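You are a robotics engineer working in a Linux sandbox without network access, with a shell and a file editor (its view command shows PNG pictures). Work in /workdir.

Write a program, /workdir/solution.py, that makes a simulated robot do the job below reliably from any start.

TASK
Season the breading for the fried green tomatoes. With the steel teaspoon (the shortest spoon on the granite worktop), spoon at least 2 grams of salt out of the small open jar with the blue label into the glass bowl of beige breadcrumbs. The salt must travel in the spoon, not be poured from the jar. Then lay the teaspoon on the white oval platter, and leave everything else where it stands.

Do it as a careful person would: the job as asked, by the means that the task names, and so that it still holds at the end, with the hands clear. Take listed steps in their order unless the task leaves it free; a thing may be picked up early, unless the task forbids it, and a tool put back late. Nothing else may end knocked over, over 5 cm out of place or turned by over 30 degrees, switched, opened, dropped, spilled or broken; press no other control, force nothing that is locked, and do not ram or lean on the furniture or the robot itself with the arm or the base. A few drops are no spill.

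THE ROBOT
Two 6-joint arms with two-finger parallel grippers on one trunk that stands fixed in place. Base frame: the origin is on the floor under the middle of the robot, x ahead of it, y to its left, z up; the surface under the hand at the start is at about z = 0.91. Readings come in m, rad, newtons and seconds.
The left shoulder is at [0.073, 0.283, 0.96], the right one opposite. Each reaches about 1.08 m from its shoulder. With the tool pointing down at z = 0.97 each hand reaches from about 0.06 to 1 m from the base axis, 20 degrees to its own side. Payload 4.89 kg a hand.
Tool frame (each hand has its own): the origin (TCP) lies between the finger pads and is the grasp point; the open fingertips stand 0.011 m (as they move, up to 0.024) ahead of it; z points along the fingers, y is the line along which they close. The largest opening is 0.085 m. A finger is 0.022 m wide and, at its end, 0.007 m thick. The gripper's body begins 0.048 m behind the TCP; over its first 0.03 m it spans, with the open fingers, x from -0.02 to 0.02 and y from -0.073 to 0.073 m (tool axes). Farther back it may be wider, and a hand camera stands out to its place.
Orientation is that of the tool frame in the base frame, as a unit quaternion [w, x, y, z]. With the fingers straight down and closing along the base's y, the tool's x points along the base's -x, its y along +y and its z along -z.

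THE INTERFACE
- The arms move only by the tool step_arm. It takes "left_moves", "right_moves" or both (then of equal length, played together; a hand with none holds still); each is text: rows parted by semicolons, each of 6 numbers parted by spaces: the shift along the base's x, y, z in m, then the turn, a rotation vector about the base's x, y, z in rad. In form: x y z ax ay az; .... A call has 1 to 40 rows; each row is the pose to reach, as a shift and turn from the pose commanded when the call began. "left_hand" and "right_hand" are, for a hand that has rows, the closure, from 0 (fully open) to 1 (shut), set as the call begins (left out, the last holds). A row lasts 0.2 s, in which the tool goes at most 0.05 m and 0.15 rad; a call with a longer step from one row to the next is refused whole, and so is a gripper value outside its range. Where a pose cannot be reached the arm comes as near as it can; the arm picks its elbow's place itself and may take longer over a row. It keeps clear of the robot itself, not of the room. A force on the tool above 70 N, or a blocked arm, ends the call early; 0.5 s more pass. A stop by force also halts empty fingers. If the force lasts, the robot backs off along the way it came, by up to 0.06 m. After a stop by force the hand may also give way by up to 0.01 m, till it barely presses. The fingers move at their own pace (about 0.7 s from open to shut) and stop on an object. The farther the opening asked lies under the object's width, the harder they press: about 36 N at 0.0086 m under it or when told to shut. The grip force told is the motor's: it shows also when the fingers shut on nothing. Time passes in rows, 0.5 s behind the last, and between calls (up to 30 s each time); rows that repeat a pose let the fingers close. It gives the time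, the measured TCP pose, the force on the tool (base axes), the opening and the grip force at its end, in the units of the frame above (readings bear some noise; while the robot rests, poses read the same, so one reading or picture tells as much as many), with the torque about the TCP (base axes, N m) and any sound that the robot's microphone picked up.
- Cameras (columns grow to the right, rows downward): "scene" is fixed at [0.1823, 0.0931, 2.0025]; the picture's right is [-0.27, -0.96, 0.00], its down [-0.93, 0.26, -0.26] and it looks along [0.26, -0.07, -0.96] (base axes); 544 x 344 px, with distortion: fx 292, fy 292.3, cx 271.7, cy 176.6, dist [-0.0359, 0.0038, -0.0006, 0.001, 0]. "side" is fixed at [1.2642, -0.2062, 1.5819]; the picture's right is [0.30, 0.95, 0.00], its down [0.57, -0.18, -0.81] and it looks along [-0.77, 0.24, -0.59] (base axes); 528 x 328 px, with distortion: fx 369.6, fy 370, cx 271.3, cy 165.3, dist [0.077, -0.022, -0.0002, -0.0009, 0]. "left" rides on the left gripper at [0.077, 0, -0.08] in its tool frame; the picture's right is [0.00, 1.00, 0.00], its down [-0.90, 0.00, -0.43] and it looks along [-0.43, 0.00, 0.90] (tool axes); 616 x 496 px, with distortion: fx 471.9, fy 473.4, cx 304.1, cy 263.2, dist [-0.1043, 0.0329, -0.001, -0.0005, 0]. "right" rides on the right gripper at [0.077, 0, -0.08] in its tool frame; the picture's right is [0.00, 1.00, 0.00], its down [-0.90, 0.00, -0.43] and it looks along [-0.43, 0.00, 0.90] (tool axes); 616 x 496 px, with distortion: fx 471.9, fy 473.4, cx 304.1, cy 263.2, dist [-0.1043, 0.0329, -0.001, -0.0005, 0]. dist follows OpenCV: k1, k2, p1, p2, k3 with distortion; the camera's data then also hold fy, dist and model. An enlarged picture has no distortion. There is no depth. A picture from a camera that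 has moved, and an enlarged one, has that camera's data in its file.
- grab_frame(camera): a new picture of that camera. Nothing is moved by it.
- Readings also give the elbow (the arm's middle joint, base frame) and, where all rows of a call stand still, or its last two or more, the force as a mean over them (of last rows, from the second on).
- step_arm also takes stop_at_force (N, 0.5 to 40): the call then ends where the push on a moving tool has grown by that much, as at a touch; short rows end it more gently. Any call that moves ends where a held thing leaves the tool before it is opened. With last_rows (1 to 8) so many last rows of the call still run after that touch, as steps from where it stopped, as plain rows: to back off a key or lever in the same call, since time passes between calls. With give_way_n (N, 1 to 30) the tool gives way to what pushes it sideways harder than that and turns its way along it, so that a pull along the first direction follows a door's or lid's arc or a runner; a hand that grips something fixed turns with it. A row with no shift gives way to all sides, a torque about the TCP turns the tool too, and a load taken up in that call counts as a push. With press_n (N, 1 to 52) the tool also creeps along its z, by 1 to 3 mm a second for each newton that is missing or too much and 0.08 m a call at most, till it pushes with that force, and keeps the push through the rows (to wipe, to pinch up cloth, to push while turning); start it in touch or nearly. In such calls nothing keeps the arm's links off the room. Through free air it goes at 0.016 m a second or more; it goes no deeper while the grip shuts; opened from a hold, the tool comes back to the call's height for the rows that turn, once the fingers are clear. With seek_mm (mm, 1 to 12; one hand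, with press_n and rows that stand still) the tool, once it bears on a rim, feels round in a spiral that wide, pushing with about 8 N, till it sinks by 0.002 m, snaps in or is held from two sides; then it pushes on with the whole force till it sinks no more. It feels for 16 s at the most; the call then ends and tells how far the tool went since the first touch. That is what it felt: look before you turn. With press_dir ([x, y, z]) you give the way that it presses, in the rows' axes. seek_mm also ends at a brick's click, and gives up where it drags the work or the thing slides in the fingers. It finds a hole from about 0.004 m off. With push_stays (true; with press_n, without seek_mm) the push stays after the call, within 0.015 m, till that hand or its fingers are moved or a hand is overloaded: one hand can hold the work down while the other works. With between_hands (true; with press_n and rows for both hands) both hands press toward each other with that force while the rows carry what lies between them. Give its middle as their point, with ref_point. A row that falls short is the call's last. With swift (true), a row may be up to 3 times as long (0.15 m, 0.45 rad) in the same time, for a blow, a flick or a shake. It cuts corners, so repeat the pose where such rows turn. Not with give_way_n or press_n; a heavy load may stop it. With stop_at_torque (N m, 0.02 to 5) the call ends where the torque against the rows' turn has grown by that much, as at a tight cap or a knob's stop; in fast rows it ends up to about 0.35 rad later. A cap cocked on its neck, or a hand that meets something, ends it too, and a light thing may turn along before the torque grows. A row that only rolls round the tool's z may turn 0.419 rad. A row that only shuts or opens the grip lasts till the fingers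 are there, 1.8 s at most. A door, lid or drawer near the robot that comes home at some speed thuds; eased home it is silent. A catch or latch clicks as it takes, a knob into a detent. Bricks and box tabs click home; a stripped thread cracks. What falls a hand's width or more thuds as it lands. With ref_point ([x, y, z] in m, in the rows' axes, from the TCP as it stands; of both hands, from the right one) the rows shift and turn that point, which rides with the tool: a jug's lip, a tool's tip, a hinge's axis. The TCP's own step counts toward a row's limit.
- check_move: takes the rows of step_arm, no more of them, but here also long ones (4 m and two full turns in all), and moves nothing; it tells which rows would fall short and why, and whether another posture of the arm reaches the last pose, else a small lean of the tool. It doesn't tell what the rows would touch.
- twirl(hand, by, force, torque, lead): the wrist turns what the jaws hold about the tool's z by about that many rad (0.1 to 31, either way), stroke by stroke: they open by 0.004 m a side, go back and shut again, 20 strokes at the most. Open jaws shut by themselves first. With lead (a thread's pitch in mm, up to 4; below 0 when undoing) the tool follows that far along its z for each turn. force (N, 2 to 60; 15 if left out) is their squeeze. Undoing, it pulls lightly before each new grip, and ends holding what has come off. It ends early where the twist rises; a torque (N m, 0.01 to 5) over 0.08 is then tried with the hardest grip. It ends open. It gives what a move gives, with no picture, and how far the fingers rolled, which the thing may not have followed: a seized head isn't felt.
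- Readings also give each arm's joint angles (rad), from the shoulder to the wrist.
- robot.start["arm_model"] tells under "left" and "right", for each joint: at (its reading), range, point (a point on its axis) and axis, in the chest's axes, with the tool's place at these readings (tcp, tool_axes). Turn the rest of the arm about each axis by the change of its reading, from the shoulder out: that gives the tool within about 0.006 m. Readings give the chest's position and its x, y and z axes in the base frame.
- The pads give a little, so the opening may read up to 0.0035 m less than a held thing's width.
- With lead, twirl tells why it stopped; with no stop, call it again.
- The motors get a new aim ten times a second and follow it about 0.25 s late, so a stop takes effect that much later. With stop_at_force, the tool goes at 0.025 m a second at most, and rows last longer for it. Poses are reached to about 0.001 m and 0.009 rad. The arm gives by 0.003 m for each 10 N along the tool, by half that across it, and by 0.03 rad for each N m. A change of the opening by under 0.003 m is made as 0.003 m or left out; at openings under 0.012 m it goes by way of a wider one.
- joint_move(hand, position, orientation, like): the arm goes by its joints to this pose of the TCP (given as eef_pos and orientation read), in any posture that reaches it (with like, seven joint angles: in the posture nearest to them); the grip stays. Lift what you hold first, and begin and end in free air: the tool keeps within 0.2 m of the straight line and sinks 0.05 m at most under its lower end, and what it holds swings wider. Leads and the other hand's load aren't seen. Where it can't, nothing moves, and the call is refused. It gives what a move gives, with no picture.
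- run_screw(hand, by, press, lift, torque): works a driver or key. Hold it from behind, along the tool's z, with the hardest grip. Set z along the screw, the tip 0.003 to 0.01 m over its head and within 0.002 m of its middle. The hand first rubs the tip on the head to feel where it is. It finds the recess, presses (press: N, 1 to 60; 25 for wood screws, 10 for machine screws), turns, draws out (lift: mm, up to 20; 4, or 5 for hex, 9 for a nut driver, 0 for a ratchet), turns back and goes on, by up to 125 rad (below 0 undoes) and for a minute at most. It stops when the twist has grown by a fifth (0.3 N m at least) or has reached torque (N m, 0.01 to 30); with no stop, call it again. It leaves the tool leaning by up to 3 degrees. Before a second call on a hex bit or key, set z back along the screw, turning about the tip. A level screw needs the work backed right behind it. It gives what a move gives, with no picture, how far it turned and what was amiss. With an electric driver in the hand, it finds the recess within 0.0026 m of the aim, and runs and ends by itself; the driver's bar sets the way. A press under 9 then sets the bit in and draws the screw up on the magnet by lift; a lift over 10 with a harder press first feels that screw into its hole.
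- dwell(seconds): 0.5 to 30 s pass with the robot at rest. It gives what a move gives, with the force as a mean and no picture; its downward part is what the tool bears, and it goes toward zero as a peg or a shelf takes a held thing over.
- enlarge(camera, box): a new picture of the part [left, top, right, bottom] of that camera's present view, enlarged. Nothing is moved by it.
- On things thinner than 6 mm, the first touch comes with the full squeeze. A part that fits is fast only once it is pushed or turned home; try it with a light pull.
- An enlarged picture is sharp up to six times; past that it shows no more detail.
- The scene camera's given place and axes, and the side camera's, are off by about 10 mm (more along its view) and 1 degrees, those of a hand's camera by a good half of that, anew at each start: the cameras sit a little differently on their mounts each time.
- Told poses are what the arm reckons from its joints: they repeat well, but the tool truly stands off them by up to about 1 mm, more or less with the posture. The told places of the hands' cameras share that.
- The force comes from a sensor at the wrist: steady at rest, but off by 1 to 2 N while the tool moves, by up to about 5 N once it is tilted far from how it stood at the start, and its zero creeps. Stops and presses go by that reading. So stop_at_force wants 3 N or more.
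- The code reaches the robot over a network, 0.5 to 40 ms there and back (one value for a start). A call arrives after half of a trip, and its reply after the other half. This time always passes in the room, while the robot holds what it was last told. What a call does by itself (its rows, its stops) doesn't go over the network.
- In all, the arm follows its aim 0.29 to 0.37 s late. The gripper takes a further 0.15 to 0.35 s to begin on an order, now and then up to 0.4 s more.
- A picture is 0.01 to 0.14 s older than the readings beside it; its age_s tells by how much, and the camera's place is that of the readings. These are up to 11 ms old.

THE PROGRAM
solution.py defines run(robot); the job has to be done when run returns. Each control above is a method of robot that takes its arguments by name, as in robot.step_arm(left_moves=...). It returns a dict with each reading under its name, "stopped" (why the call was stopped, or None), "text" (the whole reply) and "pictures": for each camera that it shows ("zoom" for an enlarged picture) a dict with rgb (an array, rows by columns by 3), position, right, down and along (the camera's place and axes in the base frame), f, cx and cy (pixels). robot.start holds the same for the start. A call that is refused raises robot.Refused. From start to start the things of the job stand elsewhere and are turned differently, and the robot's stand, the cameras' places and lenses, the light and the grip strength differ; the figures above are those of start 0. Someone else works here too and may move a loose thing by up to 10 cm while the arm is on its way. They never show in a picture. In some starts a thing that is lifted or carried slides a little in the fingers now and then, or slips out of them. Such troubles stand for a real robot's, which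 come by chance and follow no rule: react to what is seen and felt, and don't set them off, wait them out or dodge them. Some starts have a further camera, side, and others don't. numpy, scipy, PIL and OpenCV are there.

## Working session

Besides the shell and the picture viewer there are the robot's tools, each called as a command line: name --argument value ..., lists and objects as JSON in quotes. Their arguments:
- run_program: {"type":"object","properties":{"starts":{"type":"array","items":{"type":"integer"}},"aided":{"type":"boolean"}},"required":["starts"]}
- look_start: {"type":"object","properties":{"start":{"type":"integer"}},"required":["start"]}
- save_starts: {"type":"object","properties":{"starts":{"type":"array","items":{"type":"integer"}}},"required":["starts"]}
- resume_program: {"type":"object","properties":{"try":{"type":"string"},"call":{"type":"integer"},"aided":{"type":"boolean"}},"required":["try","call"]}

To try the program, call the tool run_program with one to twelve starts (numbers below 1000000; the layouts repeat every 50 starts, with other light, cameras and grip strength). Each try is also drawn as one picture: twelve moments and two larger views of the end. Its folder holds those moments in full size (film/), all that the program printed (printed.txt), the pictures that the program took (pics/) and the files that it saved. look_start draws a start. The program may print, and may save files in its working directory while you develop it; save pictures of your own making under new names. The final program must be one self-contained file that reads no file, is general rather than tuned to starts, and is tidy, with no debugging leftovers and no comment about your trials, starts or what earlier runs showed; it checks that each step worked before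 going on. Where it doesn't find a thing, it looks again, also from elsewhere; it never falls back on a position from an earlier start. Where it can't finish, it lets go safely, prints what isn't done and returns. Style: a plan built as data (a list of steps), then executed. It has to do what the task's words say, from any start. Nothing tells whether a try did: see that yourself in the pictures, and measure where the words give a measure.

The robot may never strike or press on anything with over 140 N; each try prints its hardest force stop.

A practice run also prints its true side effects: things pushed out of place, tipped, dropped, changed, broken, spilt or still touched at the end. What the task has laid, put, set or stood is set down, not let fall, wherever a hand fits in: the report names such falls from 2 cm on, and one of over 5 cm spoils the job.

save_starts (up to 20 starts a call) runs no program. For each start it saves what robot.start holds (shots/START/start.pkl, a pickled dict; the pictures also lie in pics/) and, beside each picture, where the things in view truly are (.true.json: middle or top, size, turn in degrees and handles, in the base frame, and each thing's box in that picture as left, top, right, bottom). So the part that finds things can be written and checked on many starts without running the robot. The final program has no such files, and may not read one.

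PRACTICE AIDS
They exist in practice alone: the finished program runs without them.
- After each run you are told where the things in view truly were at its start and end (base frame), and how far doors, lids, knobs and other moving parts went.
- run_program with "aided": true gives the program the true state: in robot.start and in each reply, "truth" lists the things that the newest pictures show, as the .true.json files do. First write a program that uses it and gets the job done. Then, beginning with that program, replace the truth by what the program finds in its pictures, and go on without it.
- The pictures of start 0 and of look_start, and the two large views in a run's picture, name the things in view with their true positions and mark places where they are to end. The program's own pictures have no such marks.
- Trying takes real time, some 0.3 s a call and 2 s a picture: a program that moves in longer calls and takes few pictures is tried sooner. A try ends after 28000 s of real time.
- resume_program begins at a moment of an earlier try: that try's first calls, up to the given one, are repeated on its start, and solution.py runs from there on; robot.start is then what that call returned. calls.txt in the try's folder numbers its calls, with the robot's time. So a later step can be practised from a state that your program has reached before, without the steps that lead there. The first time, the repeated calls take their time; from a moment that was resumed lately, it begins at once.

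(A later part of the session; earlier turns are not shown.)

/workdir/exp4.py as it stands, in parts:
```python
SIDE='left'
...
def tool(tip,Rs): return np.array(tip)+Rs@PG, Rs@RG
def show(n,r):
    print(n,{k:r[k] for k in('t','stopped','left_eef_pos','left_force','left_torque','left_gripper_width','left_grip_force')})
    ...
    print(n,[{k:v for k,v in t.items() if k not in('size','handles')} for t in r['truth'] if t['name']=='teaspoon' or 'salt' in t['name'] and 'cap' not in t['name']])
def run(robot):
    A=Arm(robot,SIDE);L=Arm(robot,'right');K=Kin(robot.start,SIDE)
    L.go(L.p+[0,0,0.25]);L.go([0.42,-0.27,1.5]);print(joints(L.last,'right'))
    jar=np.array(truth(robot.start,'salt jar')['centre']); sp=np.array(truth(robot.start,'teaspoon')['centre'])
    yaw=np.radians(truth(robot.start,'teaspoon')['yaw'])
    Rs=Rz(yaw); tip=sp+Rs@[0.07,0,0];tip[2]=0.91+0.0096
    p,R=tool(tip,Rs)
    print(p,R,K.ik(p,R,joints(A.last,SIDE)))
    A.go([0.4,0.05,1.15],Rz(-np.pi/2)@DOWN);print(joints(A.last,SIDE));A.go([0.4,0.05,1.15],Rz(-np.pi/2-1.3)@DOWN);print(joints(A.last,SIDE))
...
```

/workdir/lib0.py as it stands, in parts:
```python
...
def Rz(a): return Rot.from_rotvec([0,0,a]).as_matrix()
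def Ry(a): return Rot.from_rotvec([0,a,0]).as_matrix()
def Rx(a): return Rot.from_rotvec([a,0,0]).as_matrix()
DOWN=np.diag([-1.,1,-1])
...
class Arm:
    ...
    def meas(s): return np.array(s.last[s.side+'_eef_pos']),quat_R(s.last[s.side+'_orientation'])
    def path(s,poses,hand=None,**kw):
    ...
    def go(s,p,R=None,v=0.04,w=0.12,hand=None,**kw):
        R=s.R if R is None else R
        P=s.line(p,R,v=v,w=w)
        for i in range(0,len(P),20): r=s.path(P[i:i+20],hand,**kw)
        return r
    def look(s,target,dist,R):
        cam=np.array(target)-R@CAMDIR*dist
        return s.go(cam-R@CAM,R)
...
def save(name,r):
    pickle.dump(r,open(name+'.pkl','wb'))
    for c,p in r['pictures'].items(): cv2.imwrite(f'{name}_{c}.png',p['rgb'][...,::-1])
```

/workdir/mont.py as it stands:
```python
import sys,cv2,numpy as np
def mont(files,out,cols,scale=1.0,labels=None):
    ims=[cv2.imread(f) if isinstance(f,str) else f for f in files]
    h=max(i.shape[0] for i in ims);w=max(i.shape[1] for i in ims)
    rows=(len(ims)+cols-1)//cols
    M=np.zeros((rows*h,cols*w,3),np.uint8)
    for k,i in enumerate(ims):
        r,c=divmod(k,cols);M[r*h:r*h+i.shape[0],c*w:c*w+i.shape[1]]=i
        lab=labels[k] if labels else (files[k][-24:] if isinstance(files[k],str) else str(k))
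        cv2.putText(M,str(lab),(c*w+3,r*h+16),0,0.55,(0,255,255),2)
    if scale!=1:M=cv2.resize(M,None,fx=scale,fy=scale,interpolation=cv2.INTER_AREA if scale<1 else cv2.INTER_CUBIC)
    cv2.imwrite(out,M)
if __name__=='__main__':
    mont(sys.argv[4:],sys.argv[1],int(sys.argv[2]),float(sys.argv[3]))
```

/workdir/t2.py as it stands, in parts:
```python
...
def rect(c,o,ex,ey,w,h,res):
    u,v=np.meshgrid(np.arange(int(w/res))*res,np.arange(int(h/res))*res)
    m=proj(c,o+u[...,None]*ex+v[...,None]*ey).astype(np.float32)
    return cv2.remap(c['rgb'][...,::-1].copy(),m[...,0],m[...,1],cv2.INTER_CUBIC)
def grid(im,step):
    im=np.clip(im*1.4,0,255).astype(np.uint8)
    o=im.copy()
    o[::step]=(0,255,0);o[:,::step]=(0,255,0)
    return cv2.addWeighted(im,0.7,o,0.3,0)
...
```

```bash
cd /workdir; python3 - <<'E'
s=open('exp4.py').read()
s=s[:s.index('def run(')]
open('expc.py','w').write(s)
E
cat > exp5.py <<'E'
def sp(c,h,th,ph):
    Rs=Rz(np.radians(h))@Ry(np.radians(th))@Rx(np.radians(ph))
    return tool(np.array(c)+Rs@[0.02,0,0],Rs)
def run(robot):
    A=Arm(robot,'left')
    bowl=[0.821,0.184]
    save('z0',robot.enlarge(camera=SIDE,box=[240,40,360,140]))
    A.go(*sp([0.465,0.009,1.03],20,-10,0),v=0.01,w=0.05)
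    save('z1',robot.enlarge(camera=SIDE,box=[240,60,360,160]))
    A.go(*sp([bowl[0]-0.015,bowl[1]+0.005,1.03],20,0,0),v=0.02)
    save('z2',robot.enlarge(camera=SIDE,box=[240,40,360,140]))
    save('f2',robot.grab_frame(camera=SIDE))
    f=lambda t:sp([bowl[0]-0.015,bowl[1]+0.005,1.03-0.035*min(1,2*t)],20+30*t,65*t,-70*t)
    for k in range(4):
        A.path([f(t) for t in np.linspace(k/4,(k+1)/4,7)[1:]]);show('tip',A.last)
        save(f'd{k}',robot.grab_frame(camera=SIDE))
    A.path([f(t) for t in np.linspace(1,0,20)[1:]])
    r=robot.grab_frame(camera=SIDE);save('f3',r)
    r=robot.enlarge(camera=SIDE,box=[180,0,460,230]);save('z3',r)
    print([t for t in r['truth'] if 'tomato' not in t['name']])
    print(A.last['text'][-200:])
E
cat lib0.py kin0.py expc.py exp5.py > solution.py
```

```text
(no output)
```

resume_program --try "006_start9" --call 26 --aided true

```text
start 9: the program ran to its end; ended at 58 s after 17 calls; force stops 0; side effects: teaspoon is still touched; picture: runs/007_start9/film.png
truly, at the start (base frame, m): teaspoon middle [0.297, -0.046, 0.917], turned -5.0 degrees; salt jar middle [0.465, 0.009, 0.942], turned 7.0 degrees; crumb bowl middle [0.821, 0.184, 0.956], turned -90.0 degrees; serving platter middle [0.29, 0.25, 0.924], turned 86.0 degrees; salt jar cap middle [0.57, -0.15, 0.918], turned -90.0 degrees; green tomato slice middle [0.543, 0.244, 0.92], turned 145.0 degrees; green tomato slice middle [0.554, 0.324, 0.92], turned -168.0 degrees; green tomato slice middle [0.544, 0.403, 0.92], turned -121.0 degrees; baking tray middle [0.591, 0.274, 0.922], turned -92.0 degrees; green tomato slice middle [0.55, 0.159, 0.92], turned 98.0 degrees; paper towel middle [0.591, 0.273, 0.914], its own corners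 [[0.484, 0.452, 0.915], [0.474, 0.1, 0.914], [0.698, 0.094, 0.914], [0.708, 0.446, 0.914]], 100% lying open; glass lid middle [0.82, -0.187, 1.093], turned -109.0 degrees; green tomato slice middle [0.663, 0.307, 0.92], turned 4.0 degrees; green tomato slice middle [0.653, 0.393, 0.92], turned 51.0 degrees; green tomato slice middle [0.666, 0.235, 0.921], turned -43.0 degrees; green tomato slice middle [0.656, 0.16, 0.92], turned -90.0 degrees
truly, at the end (base frame, m): teaspoon middle [0.753, 0.17, 1.026], turned 20.0 degrees; salt jar middle [0.464, 0.008, 0.942], turned 6.0 degrees; crumb bowl middle [0.821, 0.184, 0.956], turned -90.0 degrees; serving platter middle [0.29, 0.25, 0.924], turned 86.0 degrees; green tomato slice middle [0.656, 0.16, 0.92], turned -90.0 degrees; green tomato slice middle [0.666, 0.235, 0.921], turned -43.0 degrees; green tomato slice middle [0.663, 0.307, 0.92], turned 4.0 degrees; hot sauce cap middle [0.918, 0.275, 1.077], turned -52.0 degrees; baking tray middle [0.591, 0.274, 0.922], turned -92.0 degrees; paper towel middle [0.591, 0.273, 0.914], its own corners [[0.484, 0.452, 0.915], [0.474, 0.1, 0.914], [0.698, 0.094, 0.914], [0.708, 0.446, 0.914]], 100% lying open; green tomato slice middle [0.55, 0.159, 0.92], turned 98.0 degrees; hot sauce bottle middle [0.918, 0.275, 0.995], turned -52.0 degrees; green tomato slice middle [0.543, 0.244, 0.92], turned 145.0 degrees; buttermilk bowl middle [0.822, 0.379, 0.949], turned -90.0 degrees; dial thermometer middle [0.893, -0.109, 1.029], turned 169.0 degrees; green tomato slice middle [0.653, 0.393, 0.92], turned 51.0 degrees
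, -0.05, 0.06], 'left_gripper_width': 0.0068, 'left_grip_force': 21.7}
tip {'t': 50.1, 'stopped': None, 'left_eef_pos': [0.7546, 0.1663, 1.0472], 'left_force': [-0.3, -0.6, -0.6], 'left_torque': [0.01, -0.1, 0.08], 'left_gripper_width': 0.0068, 'left_grip_force': 22.2}
tip {'t': 51.9, 'stopped': None, 'left_eef_pos': [0.7654, 0.1715, 1.058], 'left_force': [-0.7, 0.5, -1.2], 'left_torque': [-0.19, -0.2, 0.1], 'left_gripper_width': 0.0068, 'left_grip_force': 22.1}
tip {'t': 53.8, 'stopped': None, 'left_eef_pos': [0.7762, 0.1794, 1.0645], 'left_force': [-0.8, 0.3, -0.9], 'left_torque': [-0.14, -0.19, 0.15], 'left_gripper_width': 0.0068, 'left_grip_force': 21.8}
[{'name': 'teaspoon', 'centre': [0.753, 0.17, 1.026], 'size': [0.14, 0.029, 0.014], 'yaw': 20.0, 'tilt': 3, 'foot_top_z': [1.017, 1.035], 'handles': [[0.735, 0.163, 1.026]]}, {'name': 'salt jar', 'centre': [0.464, 0.008, 0.942], 'size': [0.06, 0.06, 0.064], 'yaw': 6.0, 'tilt': 0, 'foot_top_z': [0.91, 0.974]}, {'name': 'crumb bowl', 'centre': [0.821, 0.184, 0.956], 'size': [0.204, 0.201, 0.092], 'yaw': -90.0, 'tilt': 0, 'foot_top_z': [0.91, 1.002]}, {'name': 'serving platter', 'centre': [0.29, 0.25, 0.924], 'size': [0.36, 0.246, 0.028], 'yaw': 86.0, 'tilt': 0, 'foot_top_z': [0.91, 0.938]}, {'name': 'hot sauce cap', 'centre': [0.918, 0.275, 1.077], 'size': [0.021, 0.021, 0.014], 'yaw': -52.0, 'tilt': 0, 'foot_top_z': [1.07, 1.084]}, {'name': 'baking tray', 'centre': [0.591, 0.274, 0.922], 'size': [0.392, 0.265, 0.025], 'yaw': -92.0, 'tilt': 0, 'foot_top_z': [0.91, 0.935]}, {'name': 'paper towel', 'centre': [0.591, 0.273, 0.914], 'corners': [[0.708, 0.446, 0.914], [0.484, 0.452, 0.915], [0.474, 0.1, 0.914], [0.698, 0.094, 0.914]], 'top_z': 0.915, 'own_corners': [[0.484, 0.452, 0.915], [0.474, 0.1, 0.914], [0.698, 0.094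, 0.914], [0.708, 0.446, 0.914]], 'lies_open': 1.0}, {'name': 'hot sauce bottle', 'centre': [0.918, 0.275, 0.995], 'size': [0.041, 0.041, 0.171], 'yaw': -52.0, 'tilt': 0, 'foot_top_z': [0.91, 1.081]}, {'name': 'buttermilk bowl', 'centre': [0.822, 0.379, 0.949], 'size': [0.172, 0.169, 0.078], 'yaw': -90.0, 'tilt': 0, 'foot_top_z': [0.91, 0.988]}, {'name': 'dial thermometer', 'centre': [0.893, -0.109, 1.029], 'size': [0.054, 0.054, 0.201], 'yaw': 169.0, 'tilt': 67, 'foot_top_z': [0.963, 1.095]}]
ow: [0.1929, -0.407, 1.3632]
left joints allow a turn about the tool's z of: [0.349, -5.585]
chest position: [-0.0, 0.0001, 0.96]
chest axes: [[1.0, 0.0, 0.0], [0.0, 1.0, -0.0001], [0.0, 0.0001, 1.0]]
```

```bash
cd /workdir; D=runs/007_start9; python3 mont.py v/a.png 3 0.85 $D/z{0,1,2}_zoom.png $D/{f2,d1,d2,d3,f3}_left.png $D/z3_zoom.png
```

```text
(no output)
```

View /workdir/v/a.png

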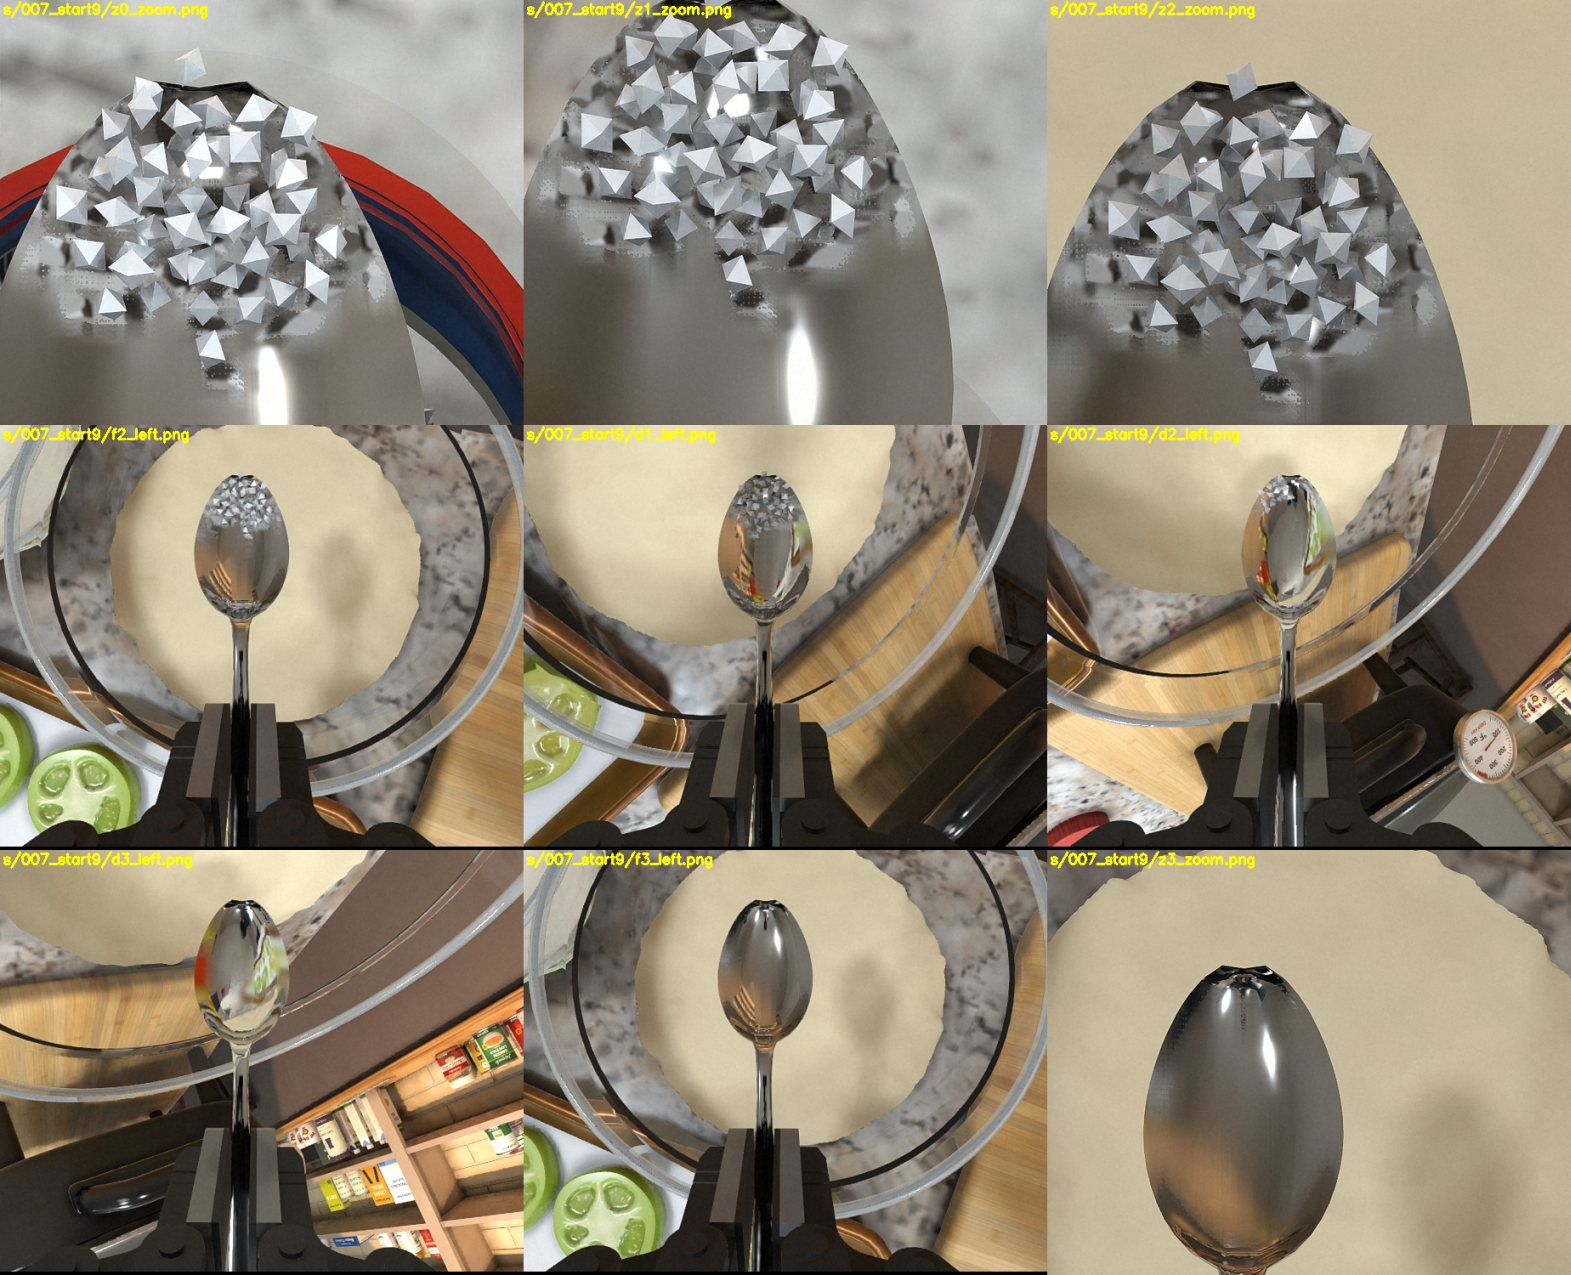

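```bash
cd /workdir; python3 - <<'E'
import cv2,numpy as np
from mont import mont
g=lambda f,k:np.clip(cv2.imread(f)*k,0,255).astype(np.uint8)
mont([g('runs/004_start9/jtop_zoom.png',1.7),g('runs/004_start9/jobl_zoom.png',1.5),g('runs/004_start9/jside_zoom.png',1.6),g('runs/003_start0/cz_zoom.png',1.2)],'v/a.png',2,1.4)
E
```

```text
(no output)
```

View /workdir/v/a.png

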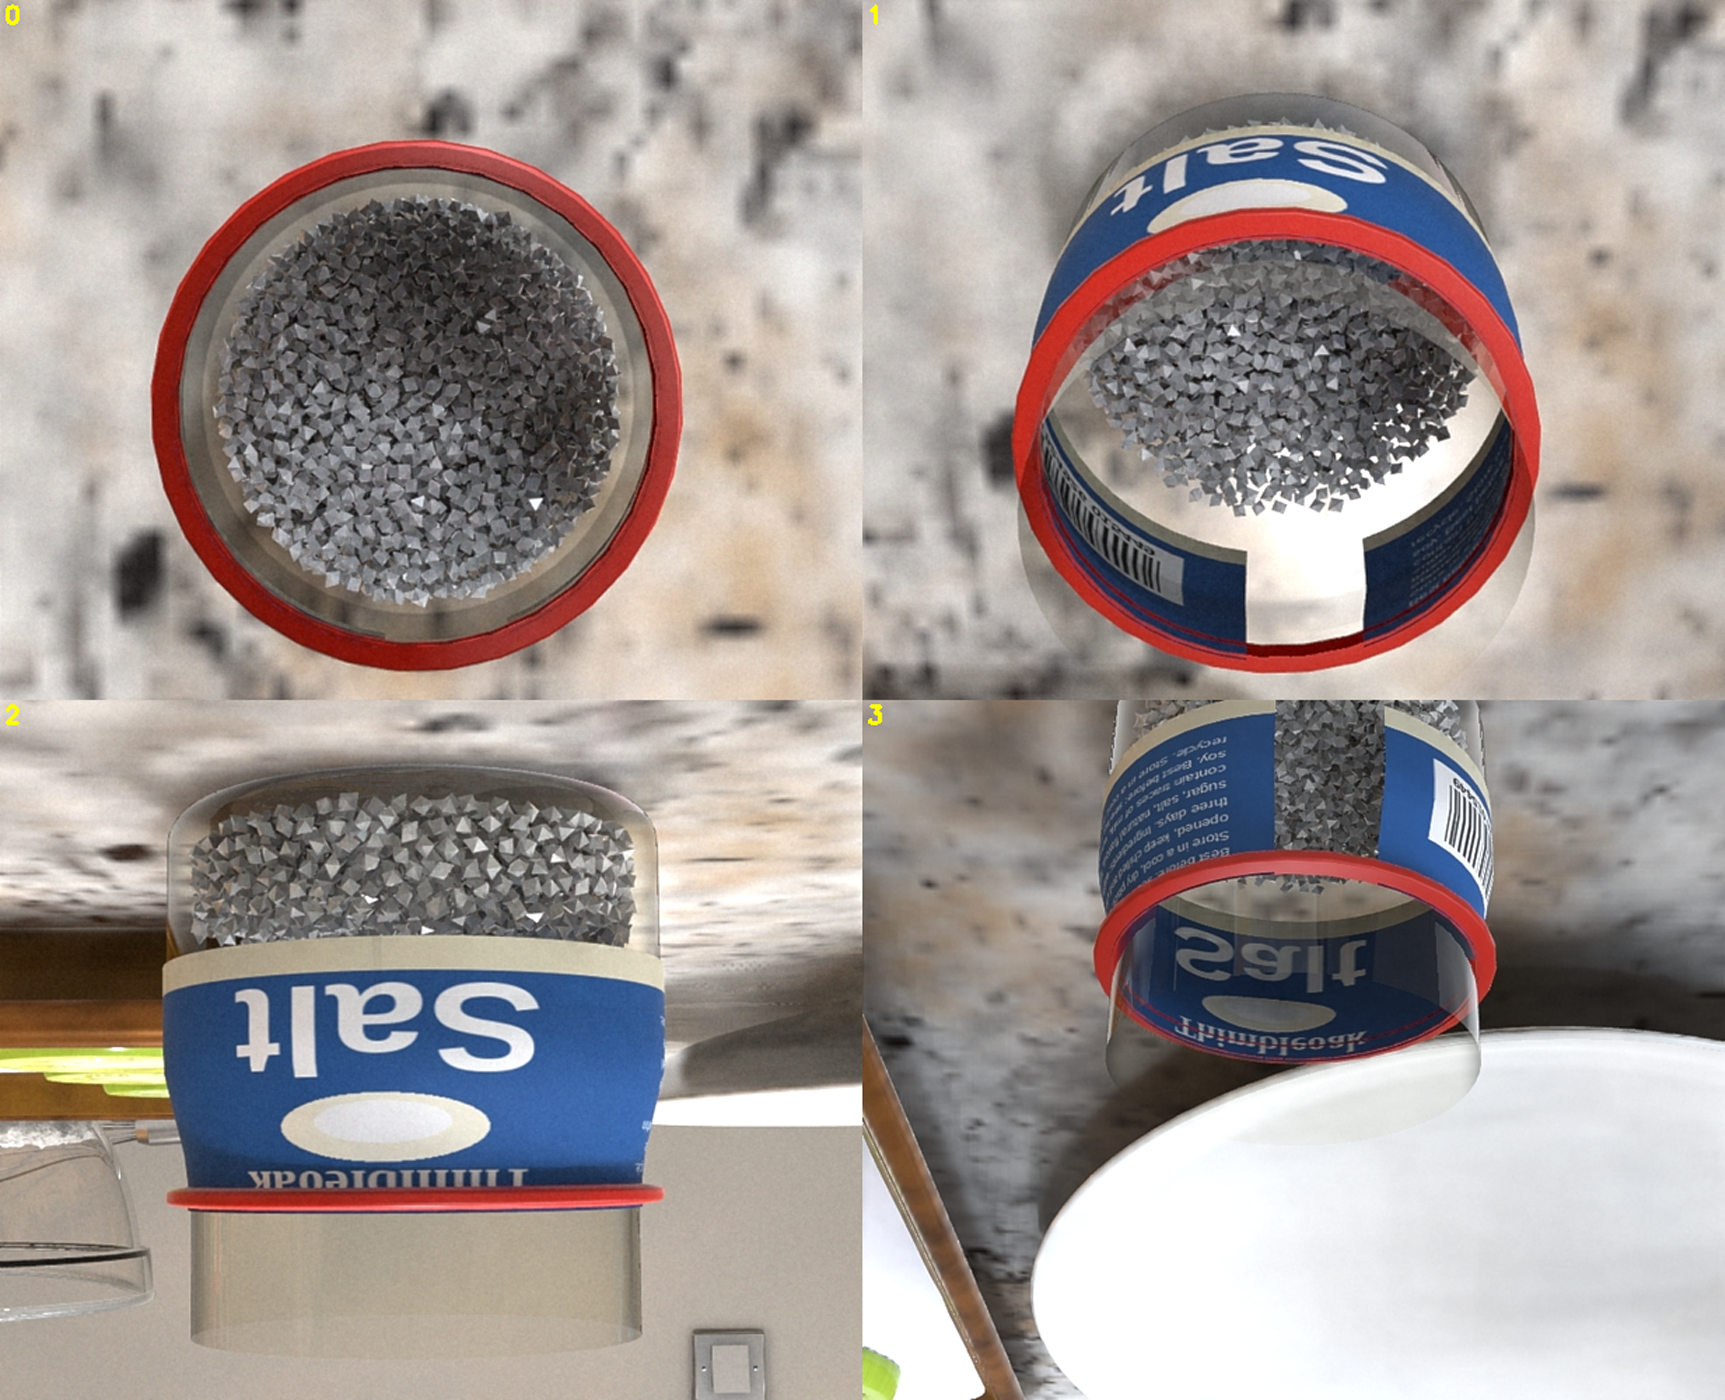

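```bash
mkdir -p /workdir/src; cd /workdir; cat > exp6.py <<'E'
def run(robot):
    A=Arm(robot,'right');L=Arm(robot,'left')
    L.go([0.42,0.16,1.15],Rz(-np.pi/2)@DOWN,hand=0.7)
    R=Rz(np.pi/2)@Ry(0.444-np.pi/2)@DOWN
    A.go([0.42,-0.1,1.25],Rz(np.pi/2)@DOWN)
    A.look([0.42,0.16,1.24],0.33,R);A.path([(A.p,A.R)]*3)
    r=robot.grab_frame(camera='right');save('g1',r);print(L.meas(),A.last['left_eef_pos'])
    L.go(L.p,DOWN);L.path([(L.p,L.R)]*3)
    r=robot.grab_frame(camera='right');save('g2',r);print(L.meas())
    print(robot.check_move(left_moves='0 -0.1 0 0 0 0'))
    print(robot.check_move(left_moves='0 0 0.05 0 0 0'))
    print(robot.check_move(left_moves='0 0 0.05 0 0 0;1 0 0 0 0 0'))
    print(robot.check_move(left_moves='0 -0.35 0 0 0 0'))
    print(robot.dwell(seconds=1)['text'])
E
cat lib0.py kin0.py exp6.py > solution.py
```

```text
(no output)
```

run_program --starts '[3]'

```text
start 3: the program ran to its end; ended at 18 s after 13 calls; force stops 0; side effects: none; picture: runs/008_start3/film.png
truly, at the start (base frame, m): teaspoon middle [0.343, -0.228, 0.917], turned -166.0 degrees; salt jar middle [0.392, 0.018, 0.942], turned 169.0 degrees; crumb bowl middle [0.821, 0.134, 0.956], turned -90.0 degrees; serving platter middle [0.32, 0.25, 0.924], turned -90.0 degrees; green tomato slice middle [0.543, 0.194, 0.92], turned 145.0 degrees; green tomato slice middle [0.554, 0.274, 0.92], turned -168.0 degrees; baking tray middle [0.591, 0.224, 0.922], turned -92.0 degrees; paper towel middle [0.591, 0.223, 0.914], its own corners [[0.484, 0.402, 0.915], [0.474, 0.05, 0.914], [0.698, 0.044, 0.914], [0.708, 0.396, 0.914]], 100% lying open; green tomato slice middle [0.544, 0.353, 0.92], turned -121.0 degrees; green tomato slice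 middle [0.55, 0.109, 0.92], turned 98.0 degrees; green tomato slice middle [0.663, 0.257, 0.92], turned 4.0 degrees; salt jar cap middle [0.57, -0.2, 0.918], turned -90.0 degrees; green tomato slice middle [0.666, 0.185, 0.921], turned -43.0 degrees; green tomato slice middle [0.653, 0.343, 0.92], turned 51.0 degrees; green tomato slice middle [0.656, 0.109, 0.92], turned -90.0 degrees; glass lid middle [0.82, -0.237, 1.093], turned -109.0 degrees
truly, at the end (base frame, m): teaspoon middle [0.343, -0.228, 0.917], turned -166.0 degrees; salt jar middle [0.392, 0.018, 0.942], turned 169.0 degrees; crumb bowl middle [0.821, 0.134, 0.956], turned -90.0 degrees; serving platter middle [0.32, 0.25, 0.924], turned -90.0 degrees; green tomato slice middle [0.543, 0.194, 0.92], turned 145.0 degrees; green tomato slice middle [0.55, 0.109, 0.92], turned 98.0 degrees; green tomato slice middle [0.554, 0.274, 0.92], turned -168.0 degrees; baking tray middle [0.591, 0.224, 0.922], turned -92.0 degrees; paper towel middle [0.591, 0.223, 0.914], its own corners [[0.484, 0.402, 0.915], [0.474, 0.05, 0.914], [0.698, 0.044, 0.914], [0.708, 0.396, 0.914]], 100% lying open; green tomato slice middle [0.544, 0.353, 0.92], turned -121.0 degrees; green tomato slice middle [0.656, 0.109, 0.92], turned -90.0 degrees; green tomato slice middle [0.666, 0.185, 0.921], turned -43.0 degrees; green tomato slice middle [0.663, 0.257, 0.92], turned 4.0 degrees; green tomato slice middle [0.653, 0.343, 0.92], turned 51.0 degrees; salt jar cap middle [0.57, -0.2, 0.918], turned -90.0 degrees
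(array([0.4198, 0.1601, 1.1501]), array([[-2.82884300e-03,  9.99995999e-01, -4.00119236e-06],
       [ 9.99991998e-01,  2.82884300e-03,  2.82884300e-03],
       [ 2.82884300e-03,  4.00119236e-06, -9.99995999e-01]])) [0.4199, 0.1602, 1.1502]
(array([0.4198, 0.1601, 1.1502]), array([[-9.999840e-01,  3.999968e-03, -3.999968e-03],
       [ 3.999968e-03,  9.999920e-01,  7.999936e-06],
       [ 3.999968e-03, -7.999936e-06, -9.999920e-01]]))
{'stopped': None, 'text': 'every row is in reach', 'every row is in reach': '', 'pictures': {}}
{'stopped': None, 'text': 'every row is in reach', 'every row is in reach': '', 'pictures': {}}
{'stopped': None, 'text': 'left hand would fall short: row 2 (row 2: joint 3 at its end (1 is at the shoulder); short by 0.619 m and 0.0 rad; no clear posture reaches the last pose from here)', 'left hand would fall short': 'row 2 (row 2: joint 3 at its end (1 is at the shoulder); short by 0.619 m and 0.0 rad; no clear posture reaches the last pose from here)', 'pictures': {}}
{'stopped': None, 'text': 'left hand would fall short: row 1 (row 1: the arm would meet the other arm; short by 0.114 m and 0.0 rad; no clear posture reaches the last pose from here)', 'left hand would fall short': 'row 1 (row 1: the arm would meet the other arm; short by 0.114 m and 0.0 rad; no clear posture reaches the last pose from here)', 'pictures': {}}
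t: 17.8
left_eef_pos: [0.4199, 0.1601, 1.1502]
left_orientation: [-0.002, 0.002, 1.0, 0.0]
left_force: [0.8, 0.5, -0.2]
left_mean force: [0.64, 0.37, 0.01]
left_torque: [-0.07, 0.11, 0.01]
left_gripper_width: 0.026
left_grip_force: 0.0
left_joint angles: [0.318, -0.161, 0.0, 1.698, 1.534, 1.571, 0.316]
left_elbow: [-0.007, 0.435, 1.3799]
right_eef_pos: [0.4202, -0.065, 1.2753]
right_orientation: [-0.378, 0.599, -0.597, -0.376]
right_force: [0.4, -1.9, -1.2]
right_mean force: [0.35, -1.95, -0.94]
right_torque: [0.26, 0.07, 0.01]
right_gripper_width: 0.0852
right_grip_force: 0.1
right_joint angles: [0.007, -0.312, 0.0, 1.848, 1.548, 0.445, -1.559]
right_elbow: [-0.0709, -0.4138, 1.3638]
chest position: [0.0, -0.0003, 0.9601]
chest axes: [[1.0, 0.0, 0.0], [0.0, 1.0, 0.0], [0.0, 0.0, 1.0]]
```

```bash
cd /workdir; cat > t6.py <<'E'
from t2 import *
L=lambda n:pickle.load(open(f'runs/008_start3/{n}.pkl','rb'))['pictures']['right']
o=np.array([0.42-0.12,0.16,1.15+0.2])
ims=[grid(rect(L(n),o,np.array([1.,0,0]),np.array([0,0,-1.]),0.24,0.24,1/3000),60) for n in('g1','g2')]
cv2.imwrite('v/a.png',np.hstack(ims))
E
python3 t6.py
```

```text
(no output)
```

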